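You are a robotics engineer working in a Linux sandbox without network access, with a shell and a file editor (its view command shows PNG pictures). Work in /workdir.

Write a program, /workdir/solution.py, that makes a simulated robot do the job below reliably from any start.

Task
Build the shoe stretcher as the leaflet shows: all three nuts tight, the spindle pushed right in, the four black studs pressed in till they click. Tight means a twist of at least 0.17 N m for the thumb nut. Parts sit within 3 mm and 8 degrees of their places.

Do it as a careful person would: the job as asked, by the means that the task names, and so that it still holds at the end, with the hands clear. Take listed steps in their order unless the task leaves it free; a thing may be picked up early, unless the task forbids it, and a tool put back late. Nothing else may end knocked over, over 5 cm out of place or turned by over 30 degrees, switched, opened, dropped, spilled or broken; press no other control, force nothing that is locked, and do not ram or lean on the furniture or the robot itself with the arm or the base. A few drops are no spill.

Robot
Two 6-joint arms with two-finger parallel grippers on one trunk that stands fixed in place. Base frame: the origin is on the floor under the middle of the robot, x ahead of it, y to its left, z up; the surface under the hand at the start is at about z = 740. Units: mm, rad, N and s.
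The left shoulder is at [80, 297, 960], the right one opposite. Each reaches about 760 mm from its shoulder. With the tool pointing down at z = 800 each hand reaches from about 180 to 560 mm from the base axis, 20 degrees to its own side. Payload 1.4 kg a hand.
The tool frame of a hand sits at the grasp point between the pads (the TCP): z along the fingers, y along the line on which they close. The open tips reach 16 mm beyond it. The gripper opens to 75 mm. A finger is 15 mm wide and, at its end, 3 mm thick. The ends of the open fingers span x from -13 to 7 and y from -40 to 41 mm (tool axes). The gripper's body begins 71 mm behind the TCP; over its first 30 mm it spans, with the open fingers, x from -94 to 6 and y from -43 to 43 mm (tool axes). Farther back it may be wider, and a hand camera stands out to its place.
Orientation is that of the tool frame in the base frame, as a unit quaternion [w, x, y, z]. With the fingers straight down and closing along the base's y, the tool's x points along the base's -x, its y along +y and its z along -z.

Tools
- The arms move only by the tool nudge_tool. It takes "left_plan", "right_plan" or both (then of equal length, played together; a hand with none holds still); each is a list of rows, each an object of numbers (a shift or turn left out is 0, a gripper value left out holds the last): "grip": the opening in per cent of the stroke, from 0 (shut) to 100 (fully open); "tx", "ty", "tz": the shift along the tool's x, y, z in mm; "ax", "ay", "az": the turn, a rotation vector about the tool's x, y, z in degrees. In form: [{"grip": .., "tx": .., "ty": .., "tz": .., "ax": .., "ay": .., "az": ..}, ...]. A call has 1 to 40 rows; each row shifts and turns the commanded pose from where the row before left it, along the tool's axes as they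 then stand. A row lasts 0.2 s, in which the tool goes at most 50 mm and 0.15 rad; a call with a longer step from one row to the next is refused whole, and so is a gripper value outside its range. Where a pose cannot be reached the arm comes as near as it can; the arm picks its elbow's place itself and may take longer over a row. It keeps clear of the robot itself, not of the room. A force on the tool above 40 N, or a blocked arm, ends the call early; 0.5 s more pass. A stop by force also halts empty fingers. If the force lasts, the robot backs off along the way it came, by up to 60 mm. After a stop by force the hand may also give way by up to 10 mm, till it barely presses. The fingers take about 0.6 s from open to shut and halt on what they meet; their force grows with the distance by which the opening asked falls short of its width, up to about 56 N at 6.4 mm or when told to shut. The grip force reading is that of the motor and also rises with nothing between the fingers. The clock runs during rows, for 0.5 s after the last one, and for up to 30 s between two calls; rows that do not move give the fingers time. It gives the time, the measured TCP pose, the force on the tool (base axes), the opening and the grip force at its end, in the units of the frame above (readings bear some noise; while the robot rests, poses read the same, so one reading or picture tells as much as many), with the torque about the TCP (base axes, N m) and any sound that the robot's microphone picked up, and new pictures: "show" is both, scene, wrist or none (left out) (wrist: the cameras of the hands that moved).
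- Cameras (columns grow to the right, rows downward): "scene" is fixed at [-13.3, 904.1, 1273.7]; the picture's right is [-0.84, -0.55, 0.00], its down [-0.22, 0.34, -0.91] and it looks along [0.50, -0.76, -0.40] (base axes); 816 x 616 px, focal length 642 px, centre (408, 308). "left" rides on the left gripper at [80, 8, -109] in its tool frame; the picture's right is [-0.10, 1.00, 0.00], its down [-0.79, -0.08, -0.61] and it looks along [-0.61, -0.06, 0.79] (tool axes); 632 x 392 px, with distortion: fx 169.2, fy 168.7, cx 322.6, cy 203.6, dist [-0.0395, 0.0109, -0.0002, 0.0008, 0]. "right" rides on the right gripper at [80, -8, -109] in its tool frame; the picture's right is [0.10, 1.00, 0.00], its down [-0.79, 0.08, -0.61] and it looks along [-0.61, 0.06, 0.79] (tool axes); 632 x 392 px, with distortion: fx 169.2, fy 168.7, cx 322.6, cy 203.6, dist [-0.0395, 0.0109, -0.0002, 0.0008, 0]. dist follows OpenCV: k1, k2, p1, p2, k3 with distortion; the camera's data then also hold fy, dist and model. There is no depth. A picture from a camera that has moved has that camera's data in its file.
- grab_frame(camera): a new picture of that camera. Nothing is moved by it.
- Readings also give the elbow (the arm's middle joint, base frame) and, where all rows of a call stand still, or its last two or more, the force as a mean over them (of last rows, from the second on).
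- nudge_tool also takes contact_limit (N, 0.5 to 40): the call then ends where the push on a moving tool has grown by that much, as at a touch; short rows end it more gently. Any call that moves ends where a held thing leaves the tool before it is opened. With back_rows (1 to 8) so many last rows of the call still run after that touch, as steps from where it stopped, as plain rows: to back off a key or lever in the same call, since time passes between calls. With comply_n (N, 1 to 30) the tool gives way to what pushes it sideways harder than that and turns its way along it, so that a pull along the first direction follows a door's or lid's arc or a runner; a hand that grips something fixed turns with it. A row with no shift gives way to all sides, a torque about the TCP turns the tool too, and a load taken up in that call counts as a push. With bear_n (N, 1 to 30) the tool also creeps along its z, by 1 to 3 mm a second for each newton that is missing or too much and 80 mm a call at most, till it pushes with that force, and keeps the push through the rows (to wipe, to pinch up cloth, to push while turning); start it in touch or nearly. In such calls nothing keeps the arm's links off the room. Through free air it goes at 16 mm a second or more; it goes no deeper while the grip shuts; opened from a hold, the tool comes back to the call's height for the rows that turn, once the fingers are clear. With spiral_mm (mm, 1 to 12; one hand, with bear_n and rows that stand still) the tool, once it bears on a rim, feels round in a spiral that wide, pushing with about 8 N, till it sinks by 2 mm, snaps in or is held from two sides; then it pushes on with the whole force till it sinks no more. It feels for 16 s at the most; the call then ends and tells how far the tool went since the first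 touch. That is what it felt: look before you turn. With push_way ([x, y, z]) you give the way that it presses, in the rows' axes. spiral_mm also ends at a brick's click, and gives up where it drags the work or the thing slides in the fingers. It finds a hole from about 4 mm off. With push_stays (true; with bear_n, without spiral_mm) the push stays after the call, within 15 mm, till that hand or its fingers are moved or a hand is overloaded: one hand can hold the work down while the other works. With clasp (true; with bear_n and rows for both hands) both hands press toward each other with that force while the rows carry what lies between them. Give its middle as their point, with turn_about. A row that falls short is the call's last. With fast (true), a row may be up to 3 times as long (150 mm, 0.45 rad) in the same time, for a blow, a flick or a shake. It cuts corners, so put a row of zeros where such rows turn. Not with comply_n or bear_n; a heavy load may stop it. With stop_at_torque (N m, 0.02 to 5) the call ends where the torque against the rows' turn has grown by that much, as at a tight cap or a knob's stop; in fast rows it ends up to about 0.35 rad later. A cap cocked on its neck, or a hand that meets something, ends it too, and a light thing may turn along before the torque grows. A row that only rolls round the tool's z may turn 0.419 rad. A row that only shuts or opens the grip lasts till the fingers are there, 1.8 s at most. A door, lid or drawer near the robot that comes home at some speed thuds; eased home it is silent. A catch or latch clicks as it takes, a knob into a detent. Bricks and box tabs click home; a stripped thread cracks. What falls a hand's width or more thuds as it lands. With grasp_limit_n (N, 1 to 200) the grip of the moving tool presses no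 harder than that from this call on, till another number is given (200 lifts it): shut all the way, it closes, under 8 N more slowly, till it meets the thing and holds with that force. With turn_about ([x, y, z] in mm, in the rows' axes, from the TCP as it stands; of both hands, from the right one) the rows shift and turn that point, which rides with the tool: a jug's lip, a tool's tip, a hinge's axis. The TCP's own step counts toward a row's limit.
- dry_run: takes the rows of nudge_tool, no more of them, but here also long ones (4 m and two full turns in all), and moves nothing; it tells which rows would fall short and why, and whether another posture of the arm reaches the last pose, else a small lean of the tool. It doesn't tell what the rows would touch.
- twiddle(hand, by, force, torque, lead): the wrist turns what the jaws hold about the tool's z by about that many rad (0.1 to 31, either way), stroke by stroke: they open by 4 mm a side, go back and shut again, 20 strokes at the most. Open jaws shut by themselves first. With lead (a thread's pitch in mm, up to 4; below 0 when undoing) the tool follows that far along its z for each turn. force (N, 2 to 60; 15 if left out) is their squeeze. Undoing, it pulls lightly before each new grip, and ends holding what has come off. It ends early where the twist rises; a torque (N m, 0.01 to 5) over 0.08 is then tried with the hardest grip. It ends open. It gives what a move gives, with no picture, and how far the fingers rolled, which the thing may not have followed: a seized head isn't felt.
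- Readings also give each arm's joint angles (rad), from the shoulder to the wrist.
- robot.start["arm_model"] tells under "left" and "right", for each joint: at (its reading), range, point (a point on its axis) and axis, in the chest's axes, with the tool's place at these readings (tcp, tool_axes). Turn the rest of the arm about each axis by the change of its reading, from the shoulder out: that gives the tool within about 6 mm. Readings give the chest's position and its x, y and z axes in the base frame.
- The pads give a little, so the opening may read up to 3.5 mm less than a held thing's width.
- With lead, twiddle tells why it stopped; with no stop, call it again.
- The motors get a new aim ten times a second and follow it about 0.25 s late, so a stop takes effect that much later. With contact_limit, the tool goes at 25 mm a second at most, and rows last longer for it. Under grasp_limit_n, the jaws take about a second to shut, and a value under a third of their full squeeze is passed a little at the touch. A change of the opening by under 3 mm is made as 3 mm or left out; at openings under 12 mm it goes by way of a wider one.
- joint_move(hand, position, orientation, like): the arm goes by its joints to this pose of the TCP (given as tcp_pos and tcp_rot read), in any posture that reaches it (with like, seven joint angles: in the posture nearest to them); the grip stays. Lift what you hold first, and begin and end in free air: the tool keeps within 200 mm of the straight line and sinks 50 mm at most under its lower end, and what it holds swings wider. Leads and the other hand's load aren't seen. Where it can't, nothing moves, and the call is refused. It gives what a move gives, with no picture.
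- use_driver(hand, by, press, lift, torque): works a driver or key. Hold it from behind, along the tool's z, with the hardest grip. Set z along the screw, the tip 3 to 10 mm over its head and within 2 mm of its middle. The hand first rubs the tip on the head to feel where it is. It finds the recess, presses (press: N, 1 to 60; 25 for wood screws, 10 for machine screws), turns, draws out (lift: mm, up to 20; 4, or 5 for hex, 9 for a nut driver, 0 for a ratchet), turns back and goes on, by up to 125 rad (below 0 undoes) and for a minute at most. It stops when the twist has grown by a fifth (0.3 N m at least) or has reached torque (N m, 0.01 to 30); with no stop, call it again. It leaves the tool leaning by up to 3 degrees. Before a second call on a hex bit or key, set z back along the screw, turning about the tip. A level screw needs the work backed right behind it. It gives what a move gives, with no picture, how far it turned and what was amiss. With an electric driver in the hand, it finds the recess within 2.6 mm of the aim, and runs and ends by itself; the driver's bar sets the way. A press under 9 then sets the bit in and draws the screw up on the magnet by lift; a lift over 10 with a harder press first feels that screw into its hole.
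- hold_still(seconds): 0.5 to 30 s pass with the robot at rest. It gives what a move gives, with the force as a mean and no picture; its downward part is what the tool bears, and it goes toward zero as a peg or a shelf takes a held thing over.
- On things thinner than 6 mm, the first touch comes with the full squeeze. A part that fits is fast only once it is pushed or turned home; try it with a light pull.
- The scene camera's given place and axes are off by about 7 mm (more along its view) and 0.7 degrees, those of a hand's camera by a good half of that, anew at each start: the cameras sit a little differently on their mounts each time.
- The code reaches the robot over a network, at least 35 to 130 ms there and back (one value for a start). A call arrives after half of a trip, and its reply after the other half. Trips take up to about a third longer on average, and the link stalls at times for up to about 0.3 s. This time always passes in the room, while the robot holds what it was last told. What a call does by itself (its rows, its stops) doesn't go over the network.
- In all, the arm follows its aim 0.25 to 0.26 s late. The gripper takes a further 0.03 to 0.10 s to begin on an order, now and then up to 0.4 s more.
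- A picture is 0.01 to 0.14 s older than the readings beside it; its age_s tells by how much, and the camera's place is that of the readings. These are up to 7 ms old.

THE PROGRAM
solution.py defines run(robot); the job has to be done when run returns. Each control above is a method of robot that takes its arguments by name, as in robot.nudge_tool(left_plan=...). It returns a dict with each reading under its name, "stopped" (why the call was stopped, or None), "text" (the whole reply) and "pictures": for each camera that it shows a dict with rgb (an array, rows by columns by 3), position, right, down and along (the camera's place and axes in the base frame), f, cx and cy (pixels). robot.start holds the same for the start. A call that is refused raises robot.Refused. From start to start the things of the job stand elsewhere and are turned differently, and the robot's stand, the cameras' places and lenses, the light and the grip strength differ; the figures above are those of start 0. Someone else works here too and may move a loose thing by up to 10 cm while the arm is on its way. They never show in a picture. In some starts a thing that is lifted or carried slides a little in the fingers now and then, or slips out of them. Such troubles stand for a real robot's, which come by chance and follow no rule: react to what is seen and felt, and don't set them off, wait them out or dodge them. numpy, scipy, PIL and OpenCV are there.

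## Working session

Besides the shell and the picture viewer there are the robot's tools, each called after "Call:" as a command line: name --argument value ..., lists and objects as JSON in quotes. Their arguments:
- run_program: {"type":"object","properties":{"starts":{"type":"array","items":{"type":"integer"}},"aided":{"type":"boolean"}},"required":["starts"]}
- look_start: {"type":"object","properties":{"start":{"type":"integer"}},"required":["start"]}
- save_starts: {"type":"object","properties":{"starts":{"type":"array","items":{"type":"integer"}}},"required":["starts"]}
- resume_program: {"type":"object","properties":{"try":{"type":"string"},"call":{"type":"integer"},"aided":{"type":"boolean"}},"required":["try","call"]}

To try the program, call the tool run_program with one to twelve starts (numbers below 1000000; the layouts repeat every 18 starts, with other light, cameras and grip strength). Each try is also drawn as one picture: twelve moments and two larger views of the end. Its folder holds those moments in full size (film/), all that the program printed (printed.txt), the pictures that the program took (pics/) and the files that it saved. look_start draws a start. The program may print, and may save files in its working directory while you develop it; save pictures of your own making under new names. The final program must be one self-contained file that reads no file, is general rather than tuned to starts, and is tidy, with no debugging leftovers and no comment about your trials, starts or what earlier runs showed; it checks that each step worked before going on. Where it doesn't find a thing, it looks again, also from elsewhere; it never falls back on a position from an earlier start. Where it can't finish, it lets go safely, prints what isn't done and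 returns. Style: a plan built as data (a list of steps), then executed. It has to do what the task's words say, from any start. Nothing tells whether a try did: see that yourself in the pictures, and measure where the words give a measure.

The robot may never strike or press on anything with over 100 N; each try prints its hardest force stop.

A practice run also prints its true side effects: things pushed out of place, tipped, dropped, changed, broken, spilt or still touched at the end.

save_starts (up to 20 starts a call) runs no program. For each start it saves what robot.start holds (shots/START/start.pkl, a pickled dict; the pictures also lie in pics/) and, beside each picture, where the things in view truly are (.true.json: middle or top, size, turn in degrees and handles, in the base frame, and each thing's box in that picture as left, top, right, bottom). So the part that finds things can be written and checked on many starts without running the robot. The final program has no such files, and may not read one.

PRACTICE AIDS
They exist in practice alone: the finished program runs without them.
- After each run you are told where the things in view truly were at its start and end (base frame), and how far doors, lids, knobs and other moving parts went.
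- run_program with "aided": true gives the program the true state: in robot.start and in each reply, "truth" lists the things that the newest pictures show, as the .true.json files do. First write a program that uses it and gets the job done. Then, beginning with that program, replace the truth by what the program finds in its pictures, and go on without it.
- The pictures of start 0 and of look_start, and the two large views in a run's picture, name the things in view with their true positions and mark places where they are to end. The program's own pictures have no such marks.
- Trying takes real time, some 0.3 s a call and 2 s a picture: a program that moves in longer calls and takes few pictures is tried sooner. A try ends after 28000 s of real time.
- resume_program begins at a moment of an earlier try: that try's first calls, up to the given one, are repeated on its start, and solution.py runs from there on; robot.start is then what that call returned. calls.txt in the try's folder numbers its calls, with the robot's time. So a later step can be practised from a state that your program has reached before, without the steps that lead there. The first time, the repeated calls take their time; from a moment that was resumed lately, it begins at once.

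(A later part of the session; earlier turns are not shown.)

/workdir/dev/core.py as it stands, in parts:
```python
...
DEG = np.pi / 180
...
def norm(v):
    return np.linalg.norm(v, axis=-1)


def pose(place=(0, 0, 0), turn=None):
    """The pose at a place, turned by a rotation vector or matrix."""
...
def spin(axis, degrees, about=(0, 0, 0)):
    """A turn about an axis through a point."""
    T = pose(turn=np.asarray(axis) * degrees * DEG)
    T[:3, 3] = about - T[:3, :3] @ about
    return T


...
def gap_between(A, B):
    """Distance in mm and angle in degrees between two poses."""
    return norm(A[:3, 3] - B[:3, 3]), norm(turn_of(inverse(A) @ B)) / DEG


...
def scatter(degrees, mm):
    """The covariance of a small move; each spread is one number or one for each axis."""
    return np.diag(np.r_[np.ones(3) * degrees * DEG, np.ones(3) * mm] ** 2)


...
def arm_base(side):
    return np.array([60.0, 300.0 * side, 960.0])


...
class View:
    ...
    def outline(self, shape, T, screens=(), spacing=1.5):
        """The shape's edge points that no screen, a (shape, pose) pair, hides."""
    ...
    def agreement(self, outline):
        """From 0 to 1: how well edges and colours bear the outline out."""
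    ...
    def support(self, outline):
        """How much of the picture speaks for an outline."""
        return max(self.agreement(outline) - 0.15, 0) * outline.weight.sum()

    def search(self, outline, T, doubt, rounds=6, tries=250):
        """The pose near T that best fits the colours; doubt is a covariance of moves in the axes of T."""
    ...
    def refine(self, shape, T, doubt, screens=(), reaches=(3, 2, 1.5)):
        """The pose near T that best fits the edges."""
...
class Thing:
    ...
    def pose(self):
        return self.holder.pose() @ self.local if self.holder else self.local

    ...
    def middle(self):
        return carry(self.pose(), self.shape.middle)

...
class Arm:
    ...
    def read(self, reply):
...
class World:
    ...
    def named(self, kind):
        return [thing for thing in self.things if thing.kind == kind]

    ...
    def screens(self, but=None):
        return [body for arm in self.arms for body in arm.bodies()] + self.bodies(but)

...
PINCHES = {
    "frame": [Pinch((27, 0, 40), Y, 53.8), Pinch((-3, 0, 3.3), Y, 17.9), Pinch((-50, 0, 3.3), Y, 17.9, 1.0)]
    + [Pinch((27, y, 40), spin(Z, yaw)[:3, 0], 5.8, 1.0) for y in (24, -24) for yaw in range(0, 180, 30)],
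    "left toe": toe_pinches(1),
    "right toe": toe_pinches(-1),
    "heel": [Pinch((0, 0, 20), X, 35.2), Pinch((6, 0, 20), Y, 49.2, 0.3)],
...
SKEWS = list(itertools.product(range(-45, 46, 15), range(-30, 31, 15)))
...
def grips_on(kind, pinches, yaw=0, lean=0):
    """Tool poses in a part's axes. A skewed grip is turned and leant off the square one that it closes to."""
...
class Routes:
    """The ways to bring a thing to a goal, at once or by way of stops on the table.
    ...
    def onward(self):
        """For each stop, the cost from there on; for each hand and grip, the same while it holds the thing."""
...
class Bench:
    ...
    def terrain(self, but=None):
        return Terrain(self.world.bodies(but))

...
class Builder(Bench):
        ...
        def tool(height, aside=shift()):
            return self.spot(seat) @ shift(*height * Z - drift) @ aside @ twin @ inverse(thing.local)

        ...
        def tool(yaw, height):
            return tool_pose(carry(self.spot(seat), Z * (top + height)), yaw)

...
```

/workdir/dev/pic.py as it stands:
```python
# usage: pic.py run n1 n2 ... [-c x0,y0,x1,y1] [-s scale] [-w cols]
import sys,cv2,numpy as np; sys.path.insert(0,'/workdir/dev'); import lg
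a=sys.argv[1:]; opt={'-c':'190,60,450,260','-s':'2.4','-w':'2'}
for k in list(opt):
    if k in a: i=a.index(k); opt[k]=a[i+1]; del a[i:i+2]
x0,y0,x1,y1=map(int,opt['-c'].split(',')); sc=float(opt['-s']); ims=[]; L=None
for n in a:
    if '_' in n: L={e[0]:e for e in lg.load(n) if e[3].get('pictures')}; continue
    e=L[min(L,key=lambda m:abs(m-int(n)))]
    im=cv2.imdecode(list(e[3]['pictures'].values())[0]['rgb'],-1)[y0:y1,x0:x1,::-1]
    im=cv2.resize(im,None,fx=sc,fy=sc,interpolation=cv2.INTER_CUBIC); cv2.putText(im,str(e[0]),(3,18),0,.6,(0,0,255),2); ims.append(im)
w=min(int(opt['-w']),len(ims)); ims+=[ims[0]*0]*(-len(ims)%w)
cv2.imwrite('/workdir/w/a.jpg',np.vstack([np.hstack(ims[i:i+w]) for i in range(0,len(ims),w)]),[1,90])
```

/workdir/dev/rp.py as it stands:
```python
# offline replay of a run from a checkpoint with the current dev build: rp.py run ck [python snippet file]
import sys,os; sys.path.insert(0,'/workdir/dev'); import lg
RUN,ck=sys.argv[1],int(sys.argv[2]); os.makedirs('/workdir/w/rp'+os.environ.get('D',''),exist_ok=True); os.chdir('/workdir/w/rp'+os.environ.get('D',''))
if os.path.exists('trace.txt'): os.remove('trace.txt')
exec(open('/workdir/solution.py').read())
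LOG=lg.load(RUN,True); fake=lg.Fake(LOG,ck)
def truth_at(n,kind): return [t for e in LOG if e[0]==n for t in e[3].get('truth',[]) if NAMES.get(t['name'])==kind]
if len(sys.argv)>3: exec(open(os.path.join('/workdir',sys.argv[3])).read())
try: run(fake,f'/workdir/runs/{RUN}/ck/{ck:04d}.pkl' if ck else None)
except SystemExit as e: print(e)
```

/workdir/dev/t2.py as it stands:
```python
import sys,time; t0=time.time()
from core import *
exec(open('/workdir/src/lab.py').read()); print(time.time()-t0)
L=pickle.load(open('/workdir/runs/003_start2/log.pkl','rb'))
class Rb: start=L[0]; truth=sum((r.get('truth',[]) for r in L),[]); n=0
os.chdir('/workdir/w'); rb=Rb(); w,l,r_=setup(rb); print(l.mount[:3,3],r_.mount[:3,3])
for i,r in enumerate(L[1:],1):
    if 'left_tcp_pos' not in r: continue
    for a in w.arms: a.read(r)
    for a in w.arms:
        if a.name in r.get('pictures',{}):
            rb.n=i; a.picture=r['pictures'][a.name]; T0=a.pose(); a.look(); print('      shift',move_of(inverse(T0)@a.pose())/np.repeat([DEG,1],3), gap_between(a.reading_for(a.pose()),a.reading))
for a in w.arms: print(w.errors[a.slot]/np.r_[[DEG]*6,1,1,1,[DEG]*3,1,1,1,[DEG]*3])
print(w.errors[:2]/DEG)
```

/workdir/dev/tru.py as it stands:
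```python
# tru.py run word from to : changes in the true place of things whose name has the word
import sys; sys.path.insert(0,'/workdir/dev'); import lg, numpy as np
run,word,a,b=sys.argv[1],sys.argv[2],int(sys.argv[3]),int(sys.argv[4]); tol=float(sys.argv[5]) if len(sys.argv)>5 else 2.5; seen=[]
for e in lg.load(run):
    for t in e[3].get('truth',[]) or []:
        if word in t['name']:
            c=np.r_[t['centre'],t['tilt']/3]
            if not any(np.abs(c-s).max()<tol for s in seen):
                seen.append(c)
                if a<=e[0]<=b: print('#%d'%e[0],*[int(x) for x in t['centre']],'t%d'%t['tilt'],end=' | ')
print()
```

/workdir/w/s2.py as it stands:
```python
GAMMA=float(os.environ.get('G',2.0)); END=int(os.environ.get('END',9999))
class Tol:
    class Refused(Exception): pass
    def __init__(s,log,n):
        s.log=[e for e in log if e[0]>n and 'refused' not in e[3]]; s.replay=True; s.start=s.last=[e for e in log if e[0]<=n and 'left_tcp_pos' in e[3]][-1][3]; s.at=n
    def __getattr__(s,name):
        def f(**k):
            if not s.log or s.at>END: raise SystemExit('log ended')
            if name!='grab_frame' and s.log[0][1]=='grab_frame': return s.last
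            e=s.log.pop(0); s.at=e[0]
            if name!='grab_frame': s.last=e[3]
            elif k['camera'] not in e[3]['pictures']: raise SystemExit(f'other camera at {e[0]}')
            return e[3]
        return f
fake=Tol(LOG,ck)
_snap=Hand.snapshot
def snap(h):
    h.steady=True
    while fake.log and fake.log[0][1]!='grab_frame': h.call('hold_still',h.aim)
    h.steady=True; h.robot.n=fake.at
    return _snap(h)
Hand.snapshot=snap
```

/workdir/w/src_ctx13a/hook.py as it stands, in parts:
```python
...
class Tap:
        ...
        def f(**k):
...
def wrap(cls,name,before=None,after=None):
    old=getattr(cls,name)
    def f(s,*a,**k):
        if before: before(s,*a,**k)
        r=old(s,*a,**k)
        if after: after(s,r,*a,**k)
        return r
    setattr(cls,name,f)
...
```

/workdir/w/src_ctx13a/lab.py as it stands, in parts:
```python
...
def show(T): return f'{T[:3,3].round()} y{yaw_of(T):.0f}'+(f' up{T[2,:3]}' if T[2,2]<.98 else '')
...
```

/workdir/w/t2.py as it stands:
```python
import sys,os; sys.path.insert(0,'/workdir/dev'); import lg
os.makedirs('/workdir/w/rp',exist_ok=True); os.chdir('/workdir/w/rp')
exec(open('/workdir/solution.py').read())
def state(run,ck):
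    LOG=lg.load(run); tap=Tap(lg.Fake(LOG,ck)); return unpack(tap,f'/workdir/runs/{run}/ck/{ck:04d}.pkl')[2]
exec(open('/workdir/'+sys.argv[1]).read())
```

View /workdir/w/a.jpg

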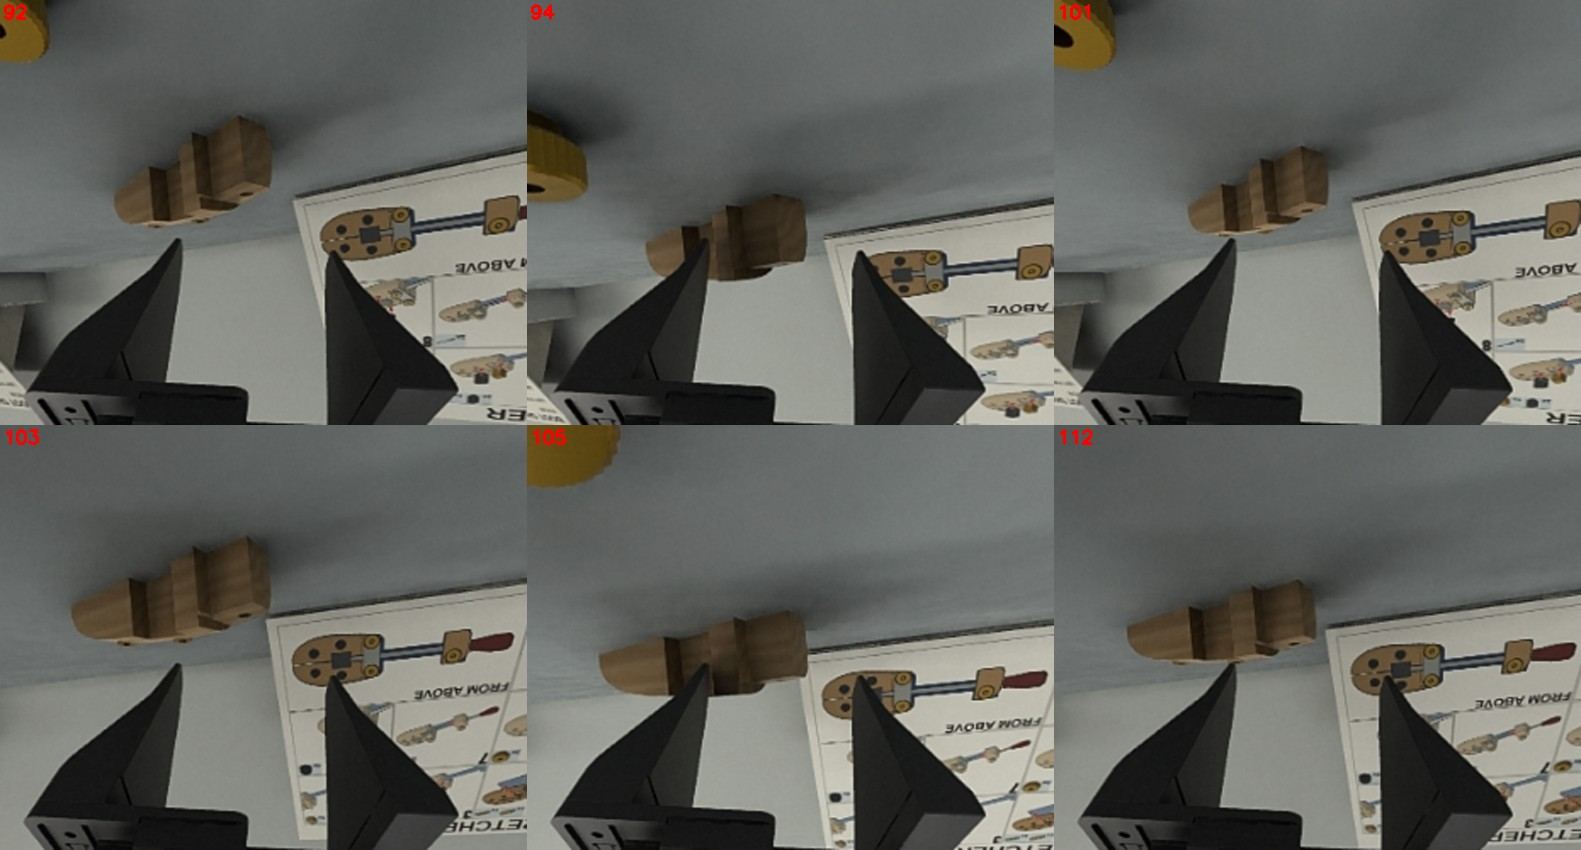

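```bash
cd /workdir; for s in 8 26 44 62 2006 2024; do for d in runs/*_start$s; do n=${d#runs/}; if [ ${n%%_*} -ge 20 ]; then echo "$n: $(grep -h -A6 'plan left toe \[ *7' $d/trace.txt | grep -E 'plan left|grasped|SETB' | cut -c1-130 | head -4)"; fi; done; done; cat src/p2_arm.py
```

```text
023_start26: #85 plan left toe [ 720. -159.  740.] y-66 right [ 690. -107.  761.] z[ 0.7 -0.2 -0.6] yaw-36 skew43 w25 o75
#92  grasped left toe F[1. 1. 1.] Mz-0.03 w21.4 lag[-2.3 -2.2 -4.8] off [-3.5  2.2 -0.3]
027_start44: #88 plan left toe [ 721. -157.  740.] y-66 right [ 690. -105.  761.] z[ 0.8 -0.2 -0.6] yaw-36 skew43 w25 o75
#96  grasped left toe F[7. 4. 0.] Mz-0.04 w22.9 lag[-2.2 -0.6 -3.2] off [-2.5  0.6  0.9]
028_start62: #88 plan left toe [ 720. -156.  740.] y-66 right [ 689. -104.  761.] z[ 0.7 -0.2 -0.6] yaw-36 skew43 w25 o75
#96 SETBACK the fingers did not close properly on the left toe
#98 plan left toe [ 720. -156.  740.] y-66 right [ 689. -104.  761.] z[ 0.7 -0.2 -0.6] yaw-36 skew43 w25 o75
#101 plan left toe [ 740. -163.  740.] y-65 right [ 709. -114.  761.] z[ 0.8 -0.  -0.6] yaw-20 skew57 w25 o75
026_start2006: #14 plan left toe [ 721. -156.  740.] y-66 right [ 690. -107.  761.] z[ 0.8 -0.  -0.6] yaw-21 skew57 w25 o75
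#20 SETBACK the fingers did not close properly on the left toe
#22 plan left toe [ 721. -155.  740.] y-66 right [ 690. -106.  761.] z[ 0.8 -0.  -0.6] yaw-21 skew57 w25 o75
#25 SETBACK there is no way to bring the left toe
026_start2024: #14 plan left toe [ 721. -155.  740.] y-66 right [ 690. -106.  761.] z[ 0.8 -0.  -0.6] yaw-21 skew57 w25 o75
#20 SETBACK the fingers did not close properly on the left toe
#22 plan left toe [ 721. -155.  740.] y-66 right [ 690. -106.  761.] z[ 0.8 -0.  -0.6] yaw-21 skew57 w25 o75
#25 plan left toe [ 752. -153.  740.] y-52 right [ 710. -110.  761.] z[ 0.8 -0.  -0.6] yaw-22 skew43 w25 o75


# ---------------------------------------------------------------- arm geometry

SIDES = {"left": 1, "right": -1}
JOINT_LOW = np.array([-2.58, -1.53, 0.42, -1.53, -1.53, -2.05])
JOINT_HIGH = np.array([2.58, 2.05, 3.05, 1.53, 1.53, 2.05])
UPPER_ARM, FOREARM, WRIST = 264.0, (245.0, 60.0), 74.0
STRAIGHT_ELBOW = np.arctan2(FOREARM[1], FOREARM[0])
FLANGE = np.array([-44.0, 0.0, -166.3])
JOINT_AXES, STIFFNESS = (2, 1, 1, 1, 0, 2), np.array([85e3, 85e3, 85e3, 10e3, 10e3, 10e3])
DOWN = spin(Y, 180)


def arm_base(side):
    return np.array([60.0, 300.0 * side, 960.0])


def arm_chain(side, q):
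    """The frames of the six joints, then that of the tool."""
    links = ((arm_base(side), Z * q[0]), (X * 20, Y * q[1]), (Z * UPPER_ARM, Y * (q[2] - np.pi / 2)),
             ((FOREARM[0], 0, FOREARM[1]), Y * (q[3] - np.pi / 2)), (-Z * WRIST, X * q[4]), ((0, 0, 0), Z * q[5]),
             (FLANGE, Y * np.pi))
    return list(itertools.accumulate((pose(*link) for link in links), np.matmul))


def arm_joints(side, T, least_bend=0.0):
    """The joint angles for one tool pose or a stack of them; beyond reach the elbow reads below its limit."""
    M = T[..., :3, :3] @ DOWN[:3, :3]
    wrist = T[..., :3, 3] - M @ FLANGE - arm_base(side)
    yaw = np.arctan2(wrist[..., 1], wrist[..., 0])
    c, s = np.cos(yaw)[..., None], np.sin(yaw)[..., None]
    out, across = c * M[..., 0, :] + s * M[..., 1, :], c * M[..., 1, :] - s * M[..., 0, :]
    pitch = np.arctan2(out[..., 2], M[..., 2, 2])
    r = np.hypot(wrist[..., 0], wrist[..., 1]) - 20 + WRIST * np.sin(pitch)
    z = wrist[..., 2] + WRIST * np.cos(pitch)
    forearm = np.hypot(*FOREARM)
    bend = np.arccos(np.clip((r * r + z * z - UPPER_ARM ** 2 - forearm ** 2) / (2 * UPPER_ARM * forearm), -1, np.cos(least_bend)))
    shoulder = np.arctan2(r, z) - np.arctan2(forearm * np.sin(bend), UPPER_ARM + forearm * np.cos(bend))
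    elbow = bend + STRAIGHT_ELBOW
    return np.stack([yaw, shoulder, elbow, pitch - shoulder - elbow + np.pi,
                     np.arcsin(np.clip(-across[..., 2], -1, 1)), np.arctan2(across[..., 0], across[..., 1])], -1)


def tool_pose(place, yaw=0.0, tilt=0.0, lean=0.0):
    """Fingers down with the camera behind them as seen along the yaw, then tilted forward and leant aside."""
    return pose(place, Z * yaw * DEG) @ spin(Y, -tilt) @ spin(X, lean) @ DOWN
```

```bash
cd /workdir; cat > w/t6.py <<'EOF'
import glob,re,collections
rows=collections.defaultdict(list)
for d in sorted(glob.glob('/workdir/runs/02[3-9]_*')+glob.glob('/workdir/runs/0[3-9]*')):
    n=d.split('/')[-1]; st=int(n.split('start')[1]); L=st%18 if st<2000 or st>=3000 else (st-1998)%18
    try: T=open(d+'/trace.txt').read().split('\n')
    except OSError: continue
    for i,l in enumerate(T):
        m=re.match(r'#\d+ plan ([a-z ]+) \[ *(\d+)\. +(-?\d+)\..*z\[(.*?)\].*skew(\d+) w(\d+)',l)
        if m and int(m[5])>0:
            res='?'
            for k in T[i+1:i+12]:
                if ' plan ' in k: res='replan'; break
                if 'grasped' in k: res='ok'
                if 'SETBACK' in k: res='FAIL('+k.split('SETBACK')[1][1:22]+')'; break
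                if 'set_down' in k: break
            if res!='replan': rows[L,m[1]].append(f'{st}:s{m[5]}w{m[6]} {res}')
for k in sorted(rows): print(k,rows[k])
EOF
python w/t6.py; cat dev/plan1.py
```

```text
(0, 'bearing') ['2016:s28w22 ok', '2034:s28w20 ok', '18:s28w20 ok']
(0, 'left toe') ['2016:s27w41 ok', '2034:s15w41 ok', '18:s15w41 ok']
(5, 'left toe') ['23:s15w41 ok', '41:s15w41 ok']
(7, 'bearing') ['25:s10w20 FAIL(the bearing has been )', '25:s10w20 FAIL(there is no way to br)', '2005:s15w20 ok', '2023:s10w20 ok', '2041:s10w20 ok', '43:s15w20 ok', '61:s10w20 ok']
(7, 'left toe') ['25:s23w25 ok', '2005:s23w41 ok', '2023:s23w41 ok', '2041:s23w41 ok', '43:s23w41 ok', '61:s23w41 ok']
(8, 'left toe') ['26:s43w25 ok', '2006:s57w25 FAIL(the fingers did not c)', '2006:s57w25 FAIL(there is no way to br)', '2024:s57w25 FAIL(the fingers did not c)', '2024:s43w25 ok', '44:s43w25 FAIL(there is nowhere to t)', '62:s43w25 FAIL(the fingers did not c)', '62:s57w25 FAIL(the fingers did not c)', '62:s57w25 FAIL(there is no way to br)']
(12, 'left toe') ['30:s43w41 FAIL(the fingers did not c)', '30:s43w41 FAIL(the fingers did not c)', '30:s43w41 FAIL(the fingers did not c)', '30:s43w41 FAIL(the fingers did not c)', '30:s43w41 FAIL(the fingers did not c)', '30:s43w41 FAIL(the fingers did not c)', '30:s57w41 FAIL(there is no way to br)', '2010:s43w41 ok', '2028:s43w41 ok', '2046:s43w41 ok', '48:s43w41 ok']
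(13, 'left toe') ['31:s15w25 ok', '49:s15w41 ok', '67:s15w41 ok']
(16, 'left toe') ['34:s15w25 ok', '52:s15w41 ok']
from cstat import *
import glob,json,sys
def layout(s):
    out=[]
    fs=glob.glob(f'/workdir/shots/{s}/pics/*.true.json')
    ds=[json.load(open(f)) for f in fs]; ds=[d if isinstance(d,list) else d['things'] for d in ds]
    if s<12: ds.append(alltruth(load(f'018_start{s}')))
    for d in ds:
        for t in d:
            if not any(u['name']==t['name'] and np.linalg.norm(np.subtract(u['centre'],t['centre']))<5 for u in out): out.append(t)
    return out
log=load('018_start0'); st=log[0][2]; del log
def make(s):
    b=Builder(type('R',(),{'start':st})); w=b.world; L=layout(s)
    seed(w,[t for t in L if t['name'] not in('pressure stud','link plate','spindle')])
    for h in ('board','rack'):
        H=w.named(h)[0]
        for k,T in HOLDERS[h]: Thing(w,k,H.pose()@T,scatter(.1,.1),H)
    lf=[flat(*t['centre'][:2],t['yaw'])@shift(y=-96) for t in L if t['name']=='leaflet']+([pickle.load(open(f'../w/site{s}.pkl','rb'))[1]] if s<12 else [])
    if lf: Thing(w,'leaflet',lf[0]@shift(y=-8),scatter(0,0))
    else: print('noleaf',s)
    b.table=pickle.load(open(f'../w/site{s}.pkl','rb'))[0] if s<12 else room_in((MAP_POINTS[...,0]>170)&(np.abs(MAP_POINTS[...,1]+50)<480))
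    return b
class Sim:
    pass
def fake(b):
    out=[]
    def move(hand,goal,opening=None):
        if not hasattr(hand,'at'): hand.at=tool_pose((330,300*hand.side,900))
        hand.pose=lambda:hand.at
        p=hand.path_to(goal,b.terrain(hand.load),opening or hand.opening,False); q=arm_joints(hand.side,np.array(p))
        bad=np.maximum(JOINT_LOW-q,q-JOINT_HIGH).max()
        if bad>0: out.append(f'!path{bad:.2f}')
        hand.at=goal
        if opening: hand.opening=opening
    def take(find,goals):
        t=find(); r=Routes(b,t,goals()); h,g,o=r.first(); T=t.pose()@g.tool
        move(h,b.above(h,T),o); h.at=shift(z=22)@T; t.place(h.at@inverse(g.square),scatter(1,1),h); h.load=t; h.fits=g.fits; h.opening=g.width-1
        sk=gap_between(g.tool,g.square)[1]
        out.append(f'{t.kind[:5]}:{h.name[0]}{np.degrees(np.arccos(-T[2,2]+1e-12*T[2,2])):.0f}'+(f'~{sk:.0f}' if sk>1 else '')+(f'o{o-g.width:.0f}' if o-g.width<15 else ''))
        return h
    def set_down(h,T):
        t=h.load; move(h,shift(z=15)@T@inverse(t.local)); h.load=None; t.place(T,scatter(1,1)); h.at=shift(z=35)@h.at; out.append(f'>({T[0,3]:.0f},{T[1,3]:.0f},{yaw_of(T):.0f})')
    b.take,b.set_down,b.complete=take,set_down,lambda:None
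    def put(seat):
        h,twin=b.bring_to(seat,[shift(-195),shift(-88)] if seat.kind=='spindle' else [shift(z=seat.release)]); t=h.load
        T=b.spot(seat)@(shift(-195,0,20) if seat.kind=='spindle' else shift(z=seat.entry+15))@twin@inverse(t.local); move(h,T)
        h.load=None; t.place(b.spot(seat)@twin,scatter(1,1),b.frame())
        if seat.kind=='nut': out.append('s%.0f'%np.ptp(b.stroke_for(seat)[1]))
    return out,put
if __name__=='__main__':
  for s in map(int,sys.argv[1:]):
    t0=time.time(); b=make(s); out,put=fake(b)
    for name,op,*a in PLAN[1:]:
        try:
            put(*a) if a else op(b)
        except Trouble as e:
            out.append(f'!!{e}')
            for h in b.hands: h.load=None
    print(s,f'{time.time()-t0:.0f}s',' '.join(out),flush=True)
## ctx7: tap (closed fingertips) for wedge/bearing/link/stud; watcher hand for spindle; starts 1000-1999 in the dev hook = drop tests; dev/plan2.py = planner test for fallen parts
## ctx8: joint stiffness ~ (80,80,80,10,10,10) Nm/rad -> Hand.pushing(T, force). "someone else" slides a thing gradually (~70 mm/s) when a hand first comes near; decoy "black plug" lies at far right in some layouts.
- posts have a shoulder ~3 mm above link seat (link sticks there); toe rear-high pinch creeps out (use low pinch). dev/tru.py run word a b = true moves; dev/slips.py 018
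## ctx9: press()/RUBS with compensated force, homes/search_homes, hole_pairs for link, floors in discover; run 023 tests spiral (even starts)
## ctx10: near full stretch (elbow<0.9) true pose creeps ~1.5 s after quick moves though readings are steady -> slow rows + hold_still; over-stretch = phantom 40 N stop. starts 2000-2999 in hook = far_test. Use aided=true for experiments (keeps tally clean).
```

```bash
cd /workdir; export OMP_NUM_THREADS=1; for r in 028_start62 027_start48 028_start61 028_start67 028_start41 028_start52 026_start2034; do grep -h -B12 'skew[1-9]' runs/$r/trace.txt | grep '===' | cut -c1-60 | sed "s/^/$r /" | head -3; done
cat > w/s3.py <<'EOF'
for run,ck,kind in (('028_start62',88,'left toe'),('028_start62',112,'left toe'),('027_start48',None,'left toe'),('028_start61',None,'left toe'),('028_start61',None,'bearing'),('028_start67',None,'left toe'),('028_start41',None,'left toe'),('028_start52',None,'left toe'),('026_start2034',None,'left toe'),('026_start2034',None,'bearing')):
    ck=ck or sorted(int(f[:4]) for f in os.listdir(f'/workdir/runs/{run}/ck'))[1]
    b=state(run,ck); t=b.world.named(kind)[0]; r=Routes(b,t,[]); T=t.pose(); terrain=b.terrain(); out=[]
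    def best(grips,spares):
        costs=np.array([r.costs(T,grips,terrain,1,s)+.25*k for k,s in enumerate(spares)])+r.onward[1]+grips.cost
        k,side,i=np.unravel_index(costs.argmin(),costs.shape); return costs.min(),grips.width[i],gap_between(grips.tool[i],grips.square[i])[1],np.arccos(-(T@grips.tool[i])[2,2])/DEG
    for skew in SKEWS:
        c=best(grips_on(kind,PINCHES[kind],*skew),(50,30))
        if np.isfinite(c[0]): out.append((round(c[0],1),skew,*[int(x) for x in c[1:]]))
    print(run,kind,show(T),[round(norm((t.middle()-arm_base(s))[:2])) for s in (1,-1)],sorted(out)[:3])
EOF
python w/t2.py w/s3.py 2>&1 | sed 's/np.float64//g'
```

```text
028_start62 === #88 t159 cpu31 fit the left toe block 0
028_start62 === #96 t183 cpu39 fit the left toe block 1
028_start62 === #107 t217 cpu59 fit the left toe block 2
027_start48 === #50 t92 cpu34 fit the left toe block 0
028_start61 === #49 t84 cpu28 fit the left toe block 0
028_start61 === #142 t235 cpu49 fit the bearing 0
028_start67 === #55 t112 cpu33 fit the left toe block 0
028_start41 === #51 t90 cpu29 fit the left toe block 0
028_start52 === #63 t124 cpu35 fit the left toe block 0
026_start2034 === #14 t40 cpu30 far 0
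026_start2034 === #21 t64 cpu33 far 1
028_start62 left toe [ 720. -156.  740.] y-66 [802, 675] [((51.8), (30, -15), 25, 42, 51)]
028_start62 left toe [ 760. -176.  740.] y-72 [846, 710] []
027_start48 left toe [ 729. -343.  740.] y-107 [927, 670] [((5.7), (-30, -15), 40, 42, 51), ((7.7), (-45, 0), 40, 45, 50), ((8.0), (-45, -15), 40, 55, 42)]
028_start61 left toe [ 656. -293.  740.] y-90 [840, 596] [((2.3), (15, -15), 40, 22, 17), ((2.8), (-15, -15), 40, 22, 17), ((4.4), (-30, -15), 40, 39, 33)]
028_start61 bearing [756. 211. 740.] y70 [702, 864] [((6.6), (-15, -15), 21, 10, 51), ((7.1), (0, -15), 21, 14, 51), ((7.6), (15, 0), 21, 14, 50)]
028_start67 left toe [ 636. -285.  740.] y-82 [820, 576] [((1.6), (0, -15), 40, 14, 14), ((2.0), (-15, -15), 40, 21, 14), ((2.3), (15, -15), 40, 21, 14)]
028_start41 left toe [ 613. -360.  740.] y-94 [860, 556] [((1.5), (0, -15), 40, 14, 14), ((1.9), (-15, -15), 40, 21, 14), ((1.9), (15, -15), 40, 21, 14)]
028_start52 left toe [ 609. -232.  740.] y-76 [765, 553] [((1.4), (15, 0), 40, 14, 20), ((1.5), (0, -15), 40, 14, 14), ((1.9), (-15, -15), 40, 21, 14)]
026_start2034 left toe [ 653. -166.  740.] y-105 [753, 607] [((2.5), (0, -15), 40, 14, 33), ((2.9), (-15, -15), 40, 25, 33), ((2.9), (-15, 0), 40, 14, 40)]
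026_start2034 bearing [717. 503. 740.] y149 [688, 1037] [((4.9), (-15, 15), 21, 28, 51), ((5.1), (15, 15), 19, 28, 51), ((5.7), (0, 15), 21, 14, 51)]
```

```bash
cd /workdir; sed -n '/tighten the left nut 0/,$p' runs/028_start67/trace.txt | cut -c1-150 | head -125 | awk 'NR<=100'; python dev/tru.py 028_start67 nut 340 800 1.2
```

```text
=== #343 t619 cpu94 tighten the left nut 0
#343 plan nut [ 486. -317.  740.] y6 right [ 486. -317.  760.] z[ 0. -0. -1.] yaw6 skew0 w23 o47
#346  look r nut:T0.95
#348  look r nut:T0.83
#350  grasped nut F[-1. -1.  1.] Mz-0.03 w21.6 lag[-0.8  0.1 -2.5] off [ 0.2 -0.3 -0.8]
#352  look r nut:T0.96 (dz0 tilt1/1)
#354 nudge_tool stopped in row 5 (right hand): the held thing left the tool; the commanded pose is now the measured one
#354  LOST nut [ 470. -225.  774.] y-11
#354 SETBACK the nut slipped out
=== #354 t638 cpu98 tighten the left nut 1
#359  observe ['nut'] False nut0.71 nut0.00
#359 plan nut [ 473. -213.  740.] y-6 right [ 473. -213.  760.] z[-0. -0. -1.] yaw-21 skew0 w23 o47
#361  look r nut:T0.87
#361  observe ['nut'] False nut0.80 nut0.87
#363  look r nut:T0.80
#365  grasped nut F[ 1. -0.  2.] Mz0.01 w21.3 lag[-1.8 -0.4 -3.4] off [-0.7  0.4 -1.5]
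#367  look r nut:T0.68 (dz-1 tilt1/179)
#370  look r frame:T0.71 nut:T0.74 (dz-1 tilt1/180)
#371     F[ 1.  0. -2.] Mz0.05 w21.3 lag[2.2 0.6 4. ] off [ 1.2 -2.2 14.3] yaw-66
#372  look r frame:T0.71 nut:T0.74 (dz-1 tilt0/180)
#373     F[-2. -1.  0.] Mz-0.01 w21.3 lag[ 2.3 -0.6 -1.1] off [-0.9  0.   9.4] yaw-66
#374     F[3. 2. 0.] Mz-0.04 w21.3 lag[ 2.1 -0.7 -3.2] off [-1.2  0.2  7.4] yaw-66
#377  look r frame:T0.68
#377  choose nut False 0.33 moved [ 0.  0.  0. -0.  0.  0.]
#377  LOST nut [385. -19. 785.] y-52
#377 SETBACK the nut is not on its seat
=== #377 t667 cpu106 tighten the left nut 2
#383  observe ['nut'] False nut0.00
#383  choose nut True 0.61 moved [ 1.1 -1.2  0.  -2.9 -2.8 -3.1]
#385  look l frame:T0.63
#386   tip [0.9 1.2 3.8] F[ 4. -3. -0.] Mz-0.06 w0.0 lag[-2.7  0.5 -6.9]
#393  tapped nut True
#396  look l frame:T0.74 nut:T0.86
#398     F[ 0.  0. 16.] Mz0.02 w21.6 lag[-14.2  25.7 -45. ] off [-0.1 -0.8 -2.6] yaw55
#399     F[ 0. -0. 15.] Mz0.05 w21.6 lag[-26.9  15.4 -45.2] off [-0.1 -0.8 -2.6] yaw-144
#400     F[-3.  3. -0.] Mz-0.01 w21.6 lag[-0.5 -0.4 -1.3] off [-0.1 -0.8 -2.6] yaw-141
#404  look l frame:T0.74 nut:T0.84
#406     F[ 0. -0. 14.] Mz0.00 w21.6 lag[-14.5  26.5 -42.7] off [ 0.1 -0.4 -3.1] yaw55
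#407     F[-2.  3. 14.] Mz0.13 w21.6 lag[-28.5  14.  -42.6] off [ 0.1 -0.4 -3.1] yaw-144
#408     F[-4.  5.  1.] Mz-0.02 w21.6 lag[-0.3 -1.4  0.9] off [ 0.1 -0.4 -3.1] yaw-141
#412  look l frame:T0.76 nut:T0.83
#414     F[ 0. -1. 16.] Mz0.05 w21.6 lag[-15.1  27.2 -45.1] off [ 0.  -0.6 -3.1] yaw55
#415     F[-2.  1. 16.] Mz0.03 w21.6 lag[-27.5  15.  -45. ] off [ 0.  -0.6 -3.1] yaw-144
#416     F[-2.  3. -0.] Mz0.00 w21.6 lag[-0.4 -1.3 -0.2] off [ 0.  -0.6 -3.1] yaw-141
#420  look l frame:T0.76 nut:T0.84
#422     F[-0.  2. 14.] Mz0.01 w21.7 lag[-13.8  26.6 -42.2] off [-0.1 -0.8 -3.1] yaw55
#423     F[ 2. -3. 13.] Mz0.11 w21.7 lag[-28.5  14.6 -42.5] off [-0.1 -0.8 -3.1] yaw-144
#424     F[ 0. -0.  0.] Mz0.01 w21.7 lag[-1.3 -1.8  2.2] off [-0.1 -0.8 -3.1] yaw-141
#428  look l frame:T0.77 nut:T0.82
#430     F[ 0.  0. 15.] Mz0.00 w21.6 lag[-14.   27.  -43.1] off [-0.3 -0.7 -2.9] yaw55
#431     F[ 0.  0. 14.] Mz0.01 w21.6 lag[-28.2  15.2 -43.4] off [-0.3 -0.7 -2.9] yaw-144
#432     F[-2.  3. -1.] Mz-0.04 w21.6 lag[-1.3 -0.3 -1.3] off [-0.3 -0.7 -2.9] yaw-141
#436  look l frame:T0.76 nut:T0.76
#438     F[-2.  0. 14.] Mz0.01 w21.6 lag[-14.3  25.6 -42.6] off [-0.1 -0.5 -3. ] yaw55
#439     F[-0. -1. 15.] Mz0.06 w21.6 lag[-27.3  15.2 -42.8] off [-0.1 -0.5 -3. ] yaw-144
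#440     F[-1.  2. -0.] Mz-0.01 w21.6 lag[-0.2 -1.1  2.1] off [-0.1 -0.5 -3. ] yaw-142
#444  look l frame:T0.77 nut:T0.85
#446     F[ 0. -0. 15.] Mz0.00 w21.7 lag[-14.3  27.  -44.8] off [-0.1 -0.6 -3.2] yaw55
#447     F[ 1. -2. 15.] Mz0.10 w21.7 lag[-27.6  15.8 -44.9] off [-0.1 -0.6 -3.2] yaw-144
#448     F[ 1. -2. -0.] Mz-0.01 w21.7 lag[-0.  -0.5  0. ] off [-0.1 -0.6 -3.2] yaw-141
#452  look l frame:T0.77 nut:T0.88
#454     F[-1.  0. 13.] Mz-0.05 w21.6 lag[-13.9  26.4 -42.8] off [-0.2 -0.7 -3.2] yaw55
#455     F[ 1. -1. 14.] Mz0.05 w21.6 lag[-28.8  14.2 -42.9] off [-0.2 -0.7 -3.2] yaw-144
#456     F[ 3. -3. -1.] Mz0.02 w21.6 lag[-1.  -1.6  0.4] off [-0.2 -0.7 -3.2] yaw-141
#460  look l frame:T0.78 nut:T0.86
#462     F[-1.  1. 14.] Mz0.02 w21.6 lag[-14.4  26.1 -43.9] off [-0.3 -0.7 -3.1] yaw55
#463     F[-2.  3. 14.] Mz0.08 w21.6 lag[-26.8  15.1 -43.9] off [-0.3 -0.7 -3.1] yaw-144
#464     F[-0.  1.  1.] Mz-0.01 w21.6 lag[-0.5 -1.7  0.7] off [-0.3 -0.7 -3.1] yaw-141
#468  look l frame:T0.78 nut:T0.89
#470     F[-1.  0. 14.] Mz0.00 w21.4 lag[-13.8  26.3 -42.3] off [-0.3 -0.8 -3.1] yaw55
#471     F[ 3. -2. 13.] Mz0.04 w21.4 lag[-27.5  15.1 -43.1] off [-0.3 -0.8 -3.1] yaw-144
#472     F[-1.  2.  0.] Mz-0.01 w21.4 lag[-0.8 -1.1  1.7] off [-0.3 -0.8 -3.1] yaw-142
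#476  look l frame:T0.79 nut:T0.83
#478     F[-2.  1. 13.] Mz-0.02 w21.6 lag[-13.5  26.7 -42.2] off [-0.2 -0.7 -3.3] yaw55
#479     F[ 1. -2. 14.] Mz0.06 w21.7 lag[-28.1  15.  -42.5] off [-0.2 -0.7 -3.3] yaw-144
#480     F[ 2. -2.  0.] Mz-0.03 w21.7 lag[-0.5 -1.4  1.4] off [-0.2 -0.7 -3.3] yaw-141
#484  look l frame:T0.78 nut:T0.86
#486     F[-2.  1. 14.] Mz0.00 w21.4 lag[-14.6  26.1 -44.2] off [-0.3 -0.7 -3.1] yaw55
#487     F[ 1.  0. 13.] Mz0.00 w21.4 lag[-28.9  14.8 -44.7] off [-0.3 -0.7 -3.1] yaw-144
#488     F[-2.  2. -0.] Mz0.00 w21.4 lag[-1.5 -2.1  0.1] off [-0.3 -0.7 -3.1] yaw-142
#492  look l frame:T0.78 nut:T0.80
#494     F[-0.  1. 15.] Mz0.04 w21.6 lag[-14.2  26.7 -44. ] off [-0.4 -0.6 -3. ] yaw55
#495     F[-2.  2. 14.] Mz0.00 w21.6 lag[-28.   14.7 -44.1] off [-0.4 -0.6 -3. ] yaw-144
#496     F[-3.  4. -0.] Mz0.02 w21.6 lag[-0.4 -1.2  0.8] off [-0.4 -0.6 -3. ] yaw-141
#498 SETBACK a nut did not get tight
=== #498 t994 cpu116 tighten the left nut 3
#503  look l frame:T0.70
#504   tip [1.  0.3 0.4] F[0. 0. 1.] Mz-0.04 w0.0 lag[-1.7  0.8 -3.5]
#511  tapped nut True
#514  look l frame:T0.79 nut:T0.79
#516     F[-0. -0. 17.] Mz0.03 w21.6 lag[-15.2  27.1 -47.2] off [-0.4 -0.7 -3.2] yaw55
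#517     F[ 2. -1. 16.] Mz0.05 w21.6 lag[-28.5  14.6 -47.3] off [-0.4 -0.7 -3.2] yaw-144
#518     F[-0.  2.  0.] Mz-0.03 w21.6 lag[-1.5 -0.5 -3.1] off [-0.4 -0.7 -3.2] yaw-142
#522  look l frame:T0.77 nut:T0.87
#524     F[-1.  0. 14.] Mz0.03 w21.7 lag[-14.6  25.7 -43.2] off [-0.2 -0.5 -3.5] yaw55
#525     F[ 0. -1. 15.] Mz0.05 w21.7 lag[-27.7  15.3 -43.2] off [-0.2 -0.5 -3.5] yaw-144
#526     F[ 3. -2.  0.] Mz-0.03 w21.7 lag[ 0.2 -1.   0.6] off [-0.2 -0.5 -3.5] yaw-141
#530  look l frame:T0.76 nut:T0.87
#532     F[ 0. -1. 14.] Mz0.01 w21.6 lag[-14.5  26.4 -44.1] off [-0.3 -0.4 -3.3] yaw55
#533     F[ 0. -0. 16.] Mz0.06 w21.6 lag[-28.   15.2 -44.4] off [-0.3 -0.4 -3.3] yaw-144
#351 484 -316 762 t1 | #354 474 -211 747 t180 | #366 471 -211 761 t179 | #369 385 -15 810 t180 | #371 382 -19 801 t180 | #373 385 -17 798 t179 | #374 385 -17 795 t179 | #375 384 -17 786 t180 | #408 384 -16 788 t180 | #581 386 -16 786 t180 | 
```

```bash
cd /workdir; export OMP_NUM_THREADS=1 OPENBLAS_NUM_THREADS=1; python dev/pic.py 028_start67 348 352 359 361 363 367 370 377 396 -c 250,90,400,230 -s 2.6 -w 5; cat > w/s5.py <<'EOF'
exec(open('/workdir/w/s2.py').read())
def _fl(h,r,*wanted):
    w=h.world; v=h.view
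    for t in wanted:
        if t.kind=='nut':
            out=[]; T=t.pose(); sc=w.screens(t)
            for F in (np.eye(4),spin(X,180,Z*8.95)):
                G=T@F; d=scatter(2,2); G=v.refine(t.shape,v.search(v.outline(t.shape,G,sc),G,d,4,150),d,sc); o=v.outline(t.shape,G,sc); out.append('%.2f/%.0f'%(v.agreement(o),v.support(o)))
            print(fake.at,'held' if t is h.load else 'rider' if t.holder else 'table',out,'z%.1f'%T[2,3])
wrap(Hand,'look',after=_fl)
EOF
END=400 python dev/rp.py 028_start67 343 w/s5.py
```

```text
346 table ['0.89/43', '0.61/41'] z740.0
348 table ['0.80/45', '0.57/44'] z740.0
352 held ['0.93/45', '0.61/41'] z755.3
#354 tighten the left nut : the nut slipped out
361 table ['0.88/41', '0.78/56'] z740.0
363 table ['0.87/49', '0.83/69'] z739.9
367 held ['0.73/34', '0.79/60'] z753.2
370 held ['0.73/34', '0.76/54'] z801.7
372 held ['0.78/38', '0.78/58'] z792.7
#377 tighten the left nut : the nut is not on its seat
396 rider ['0.87/37', '0.78/56'] z776.3
log ended
```

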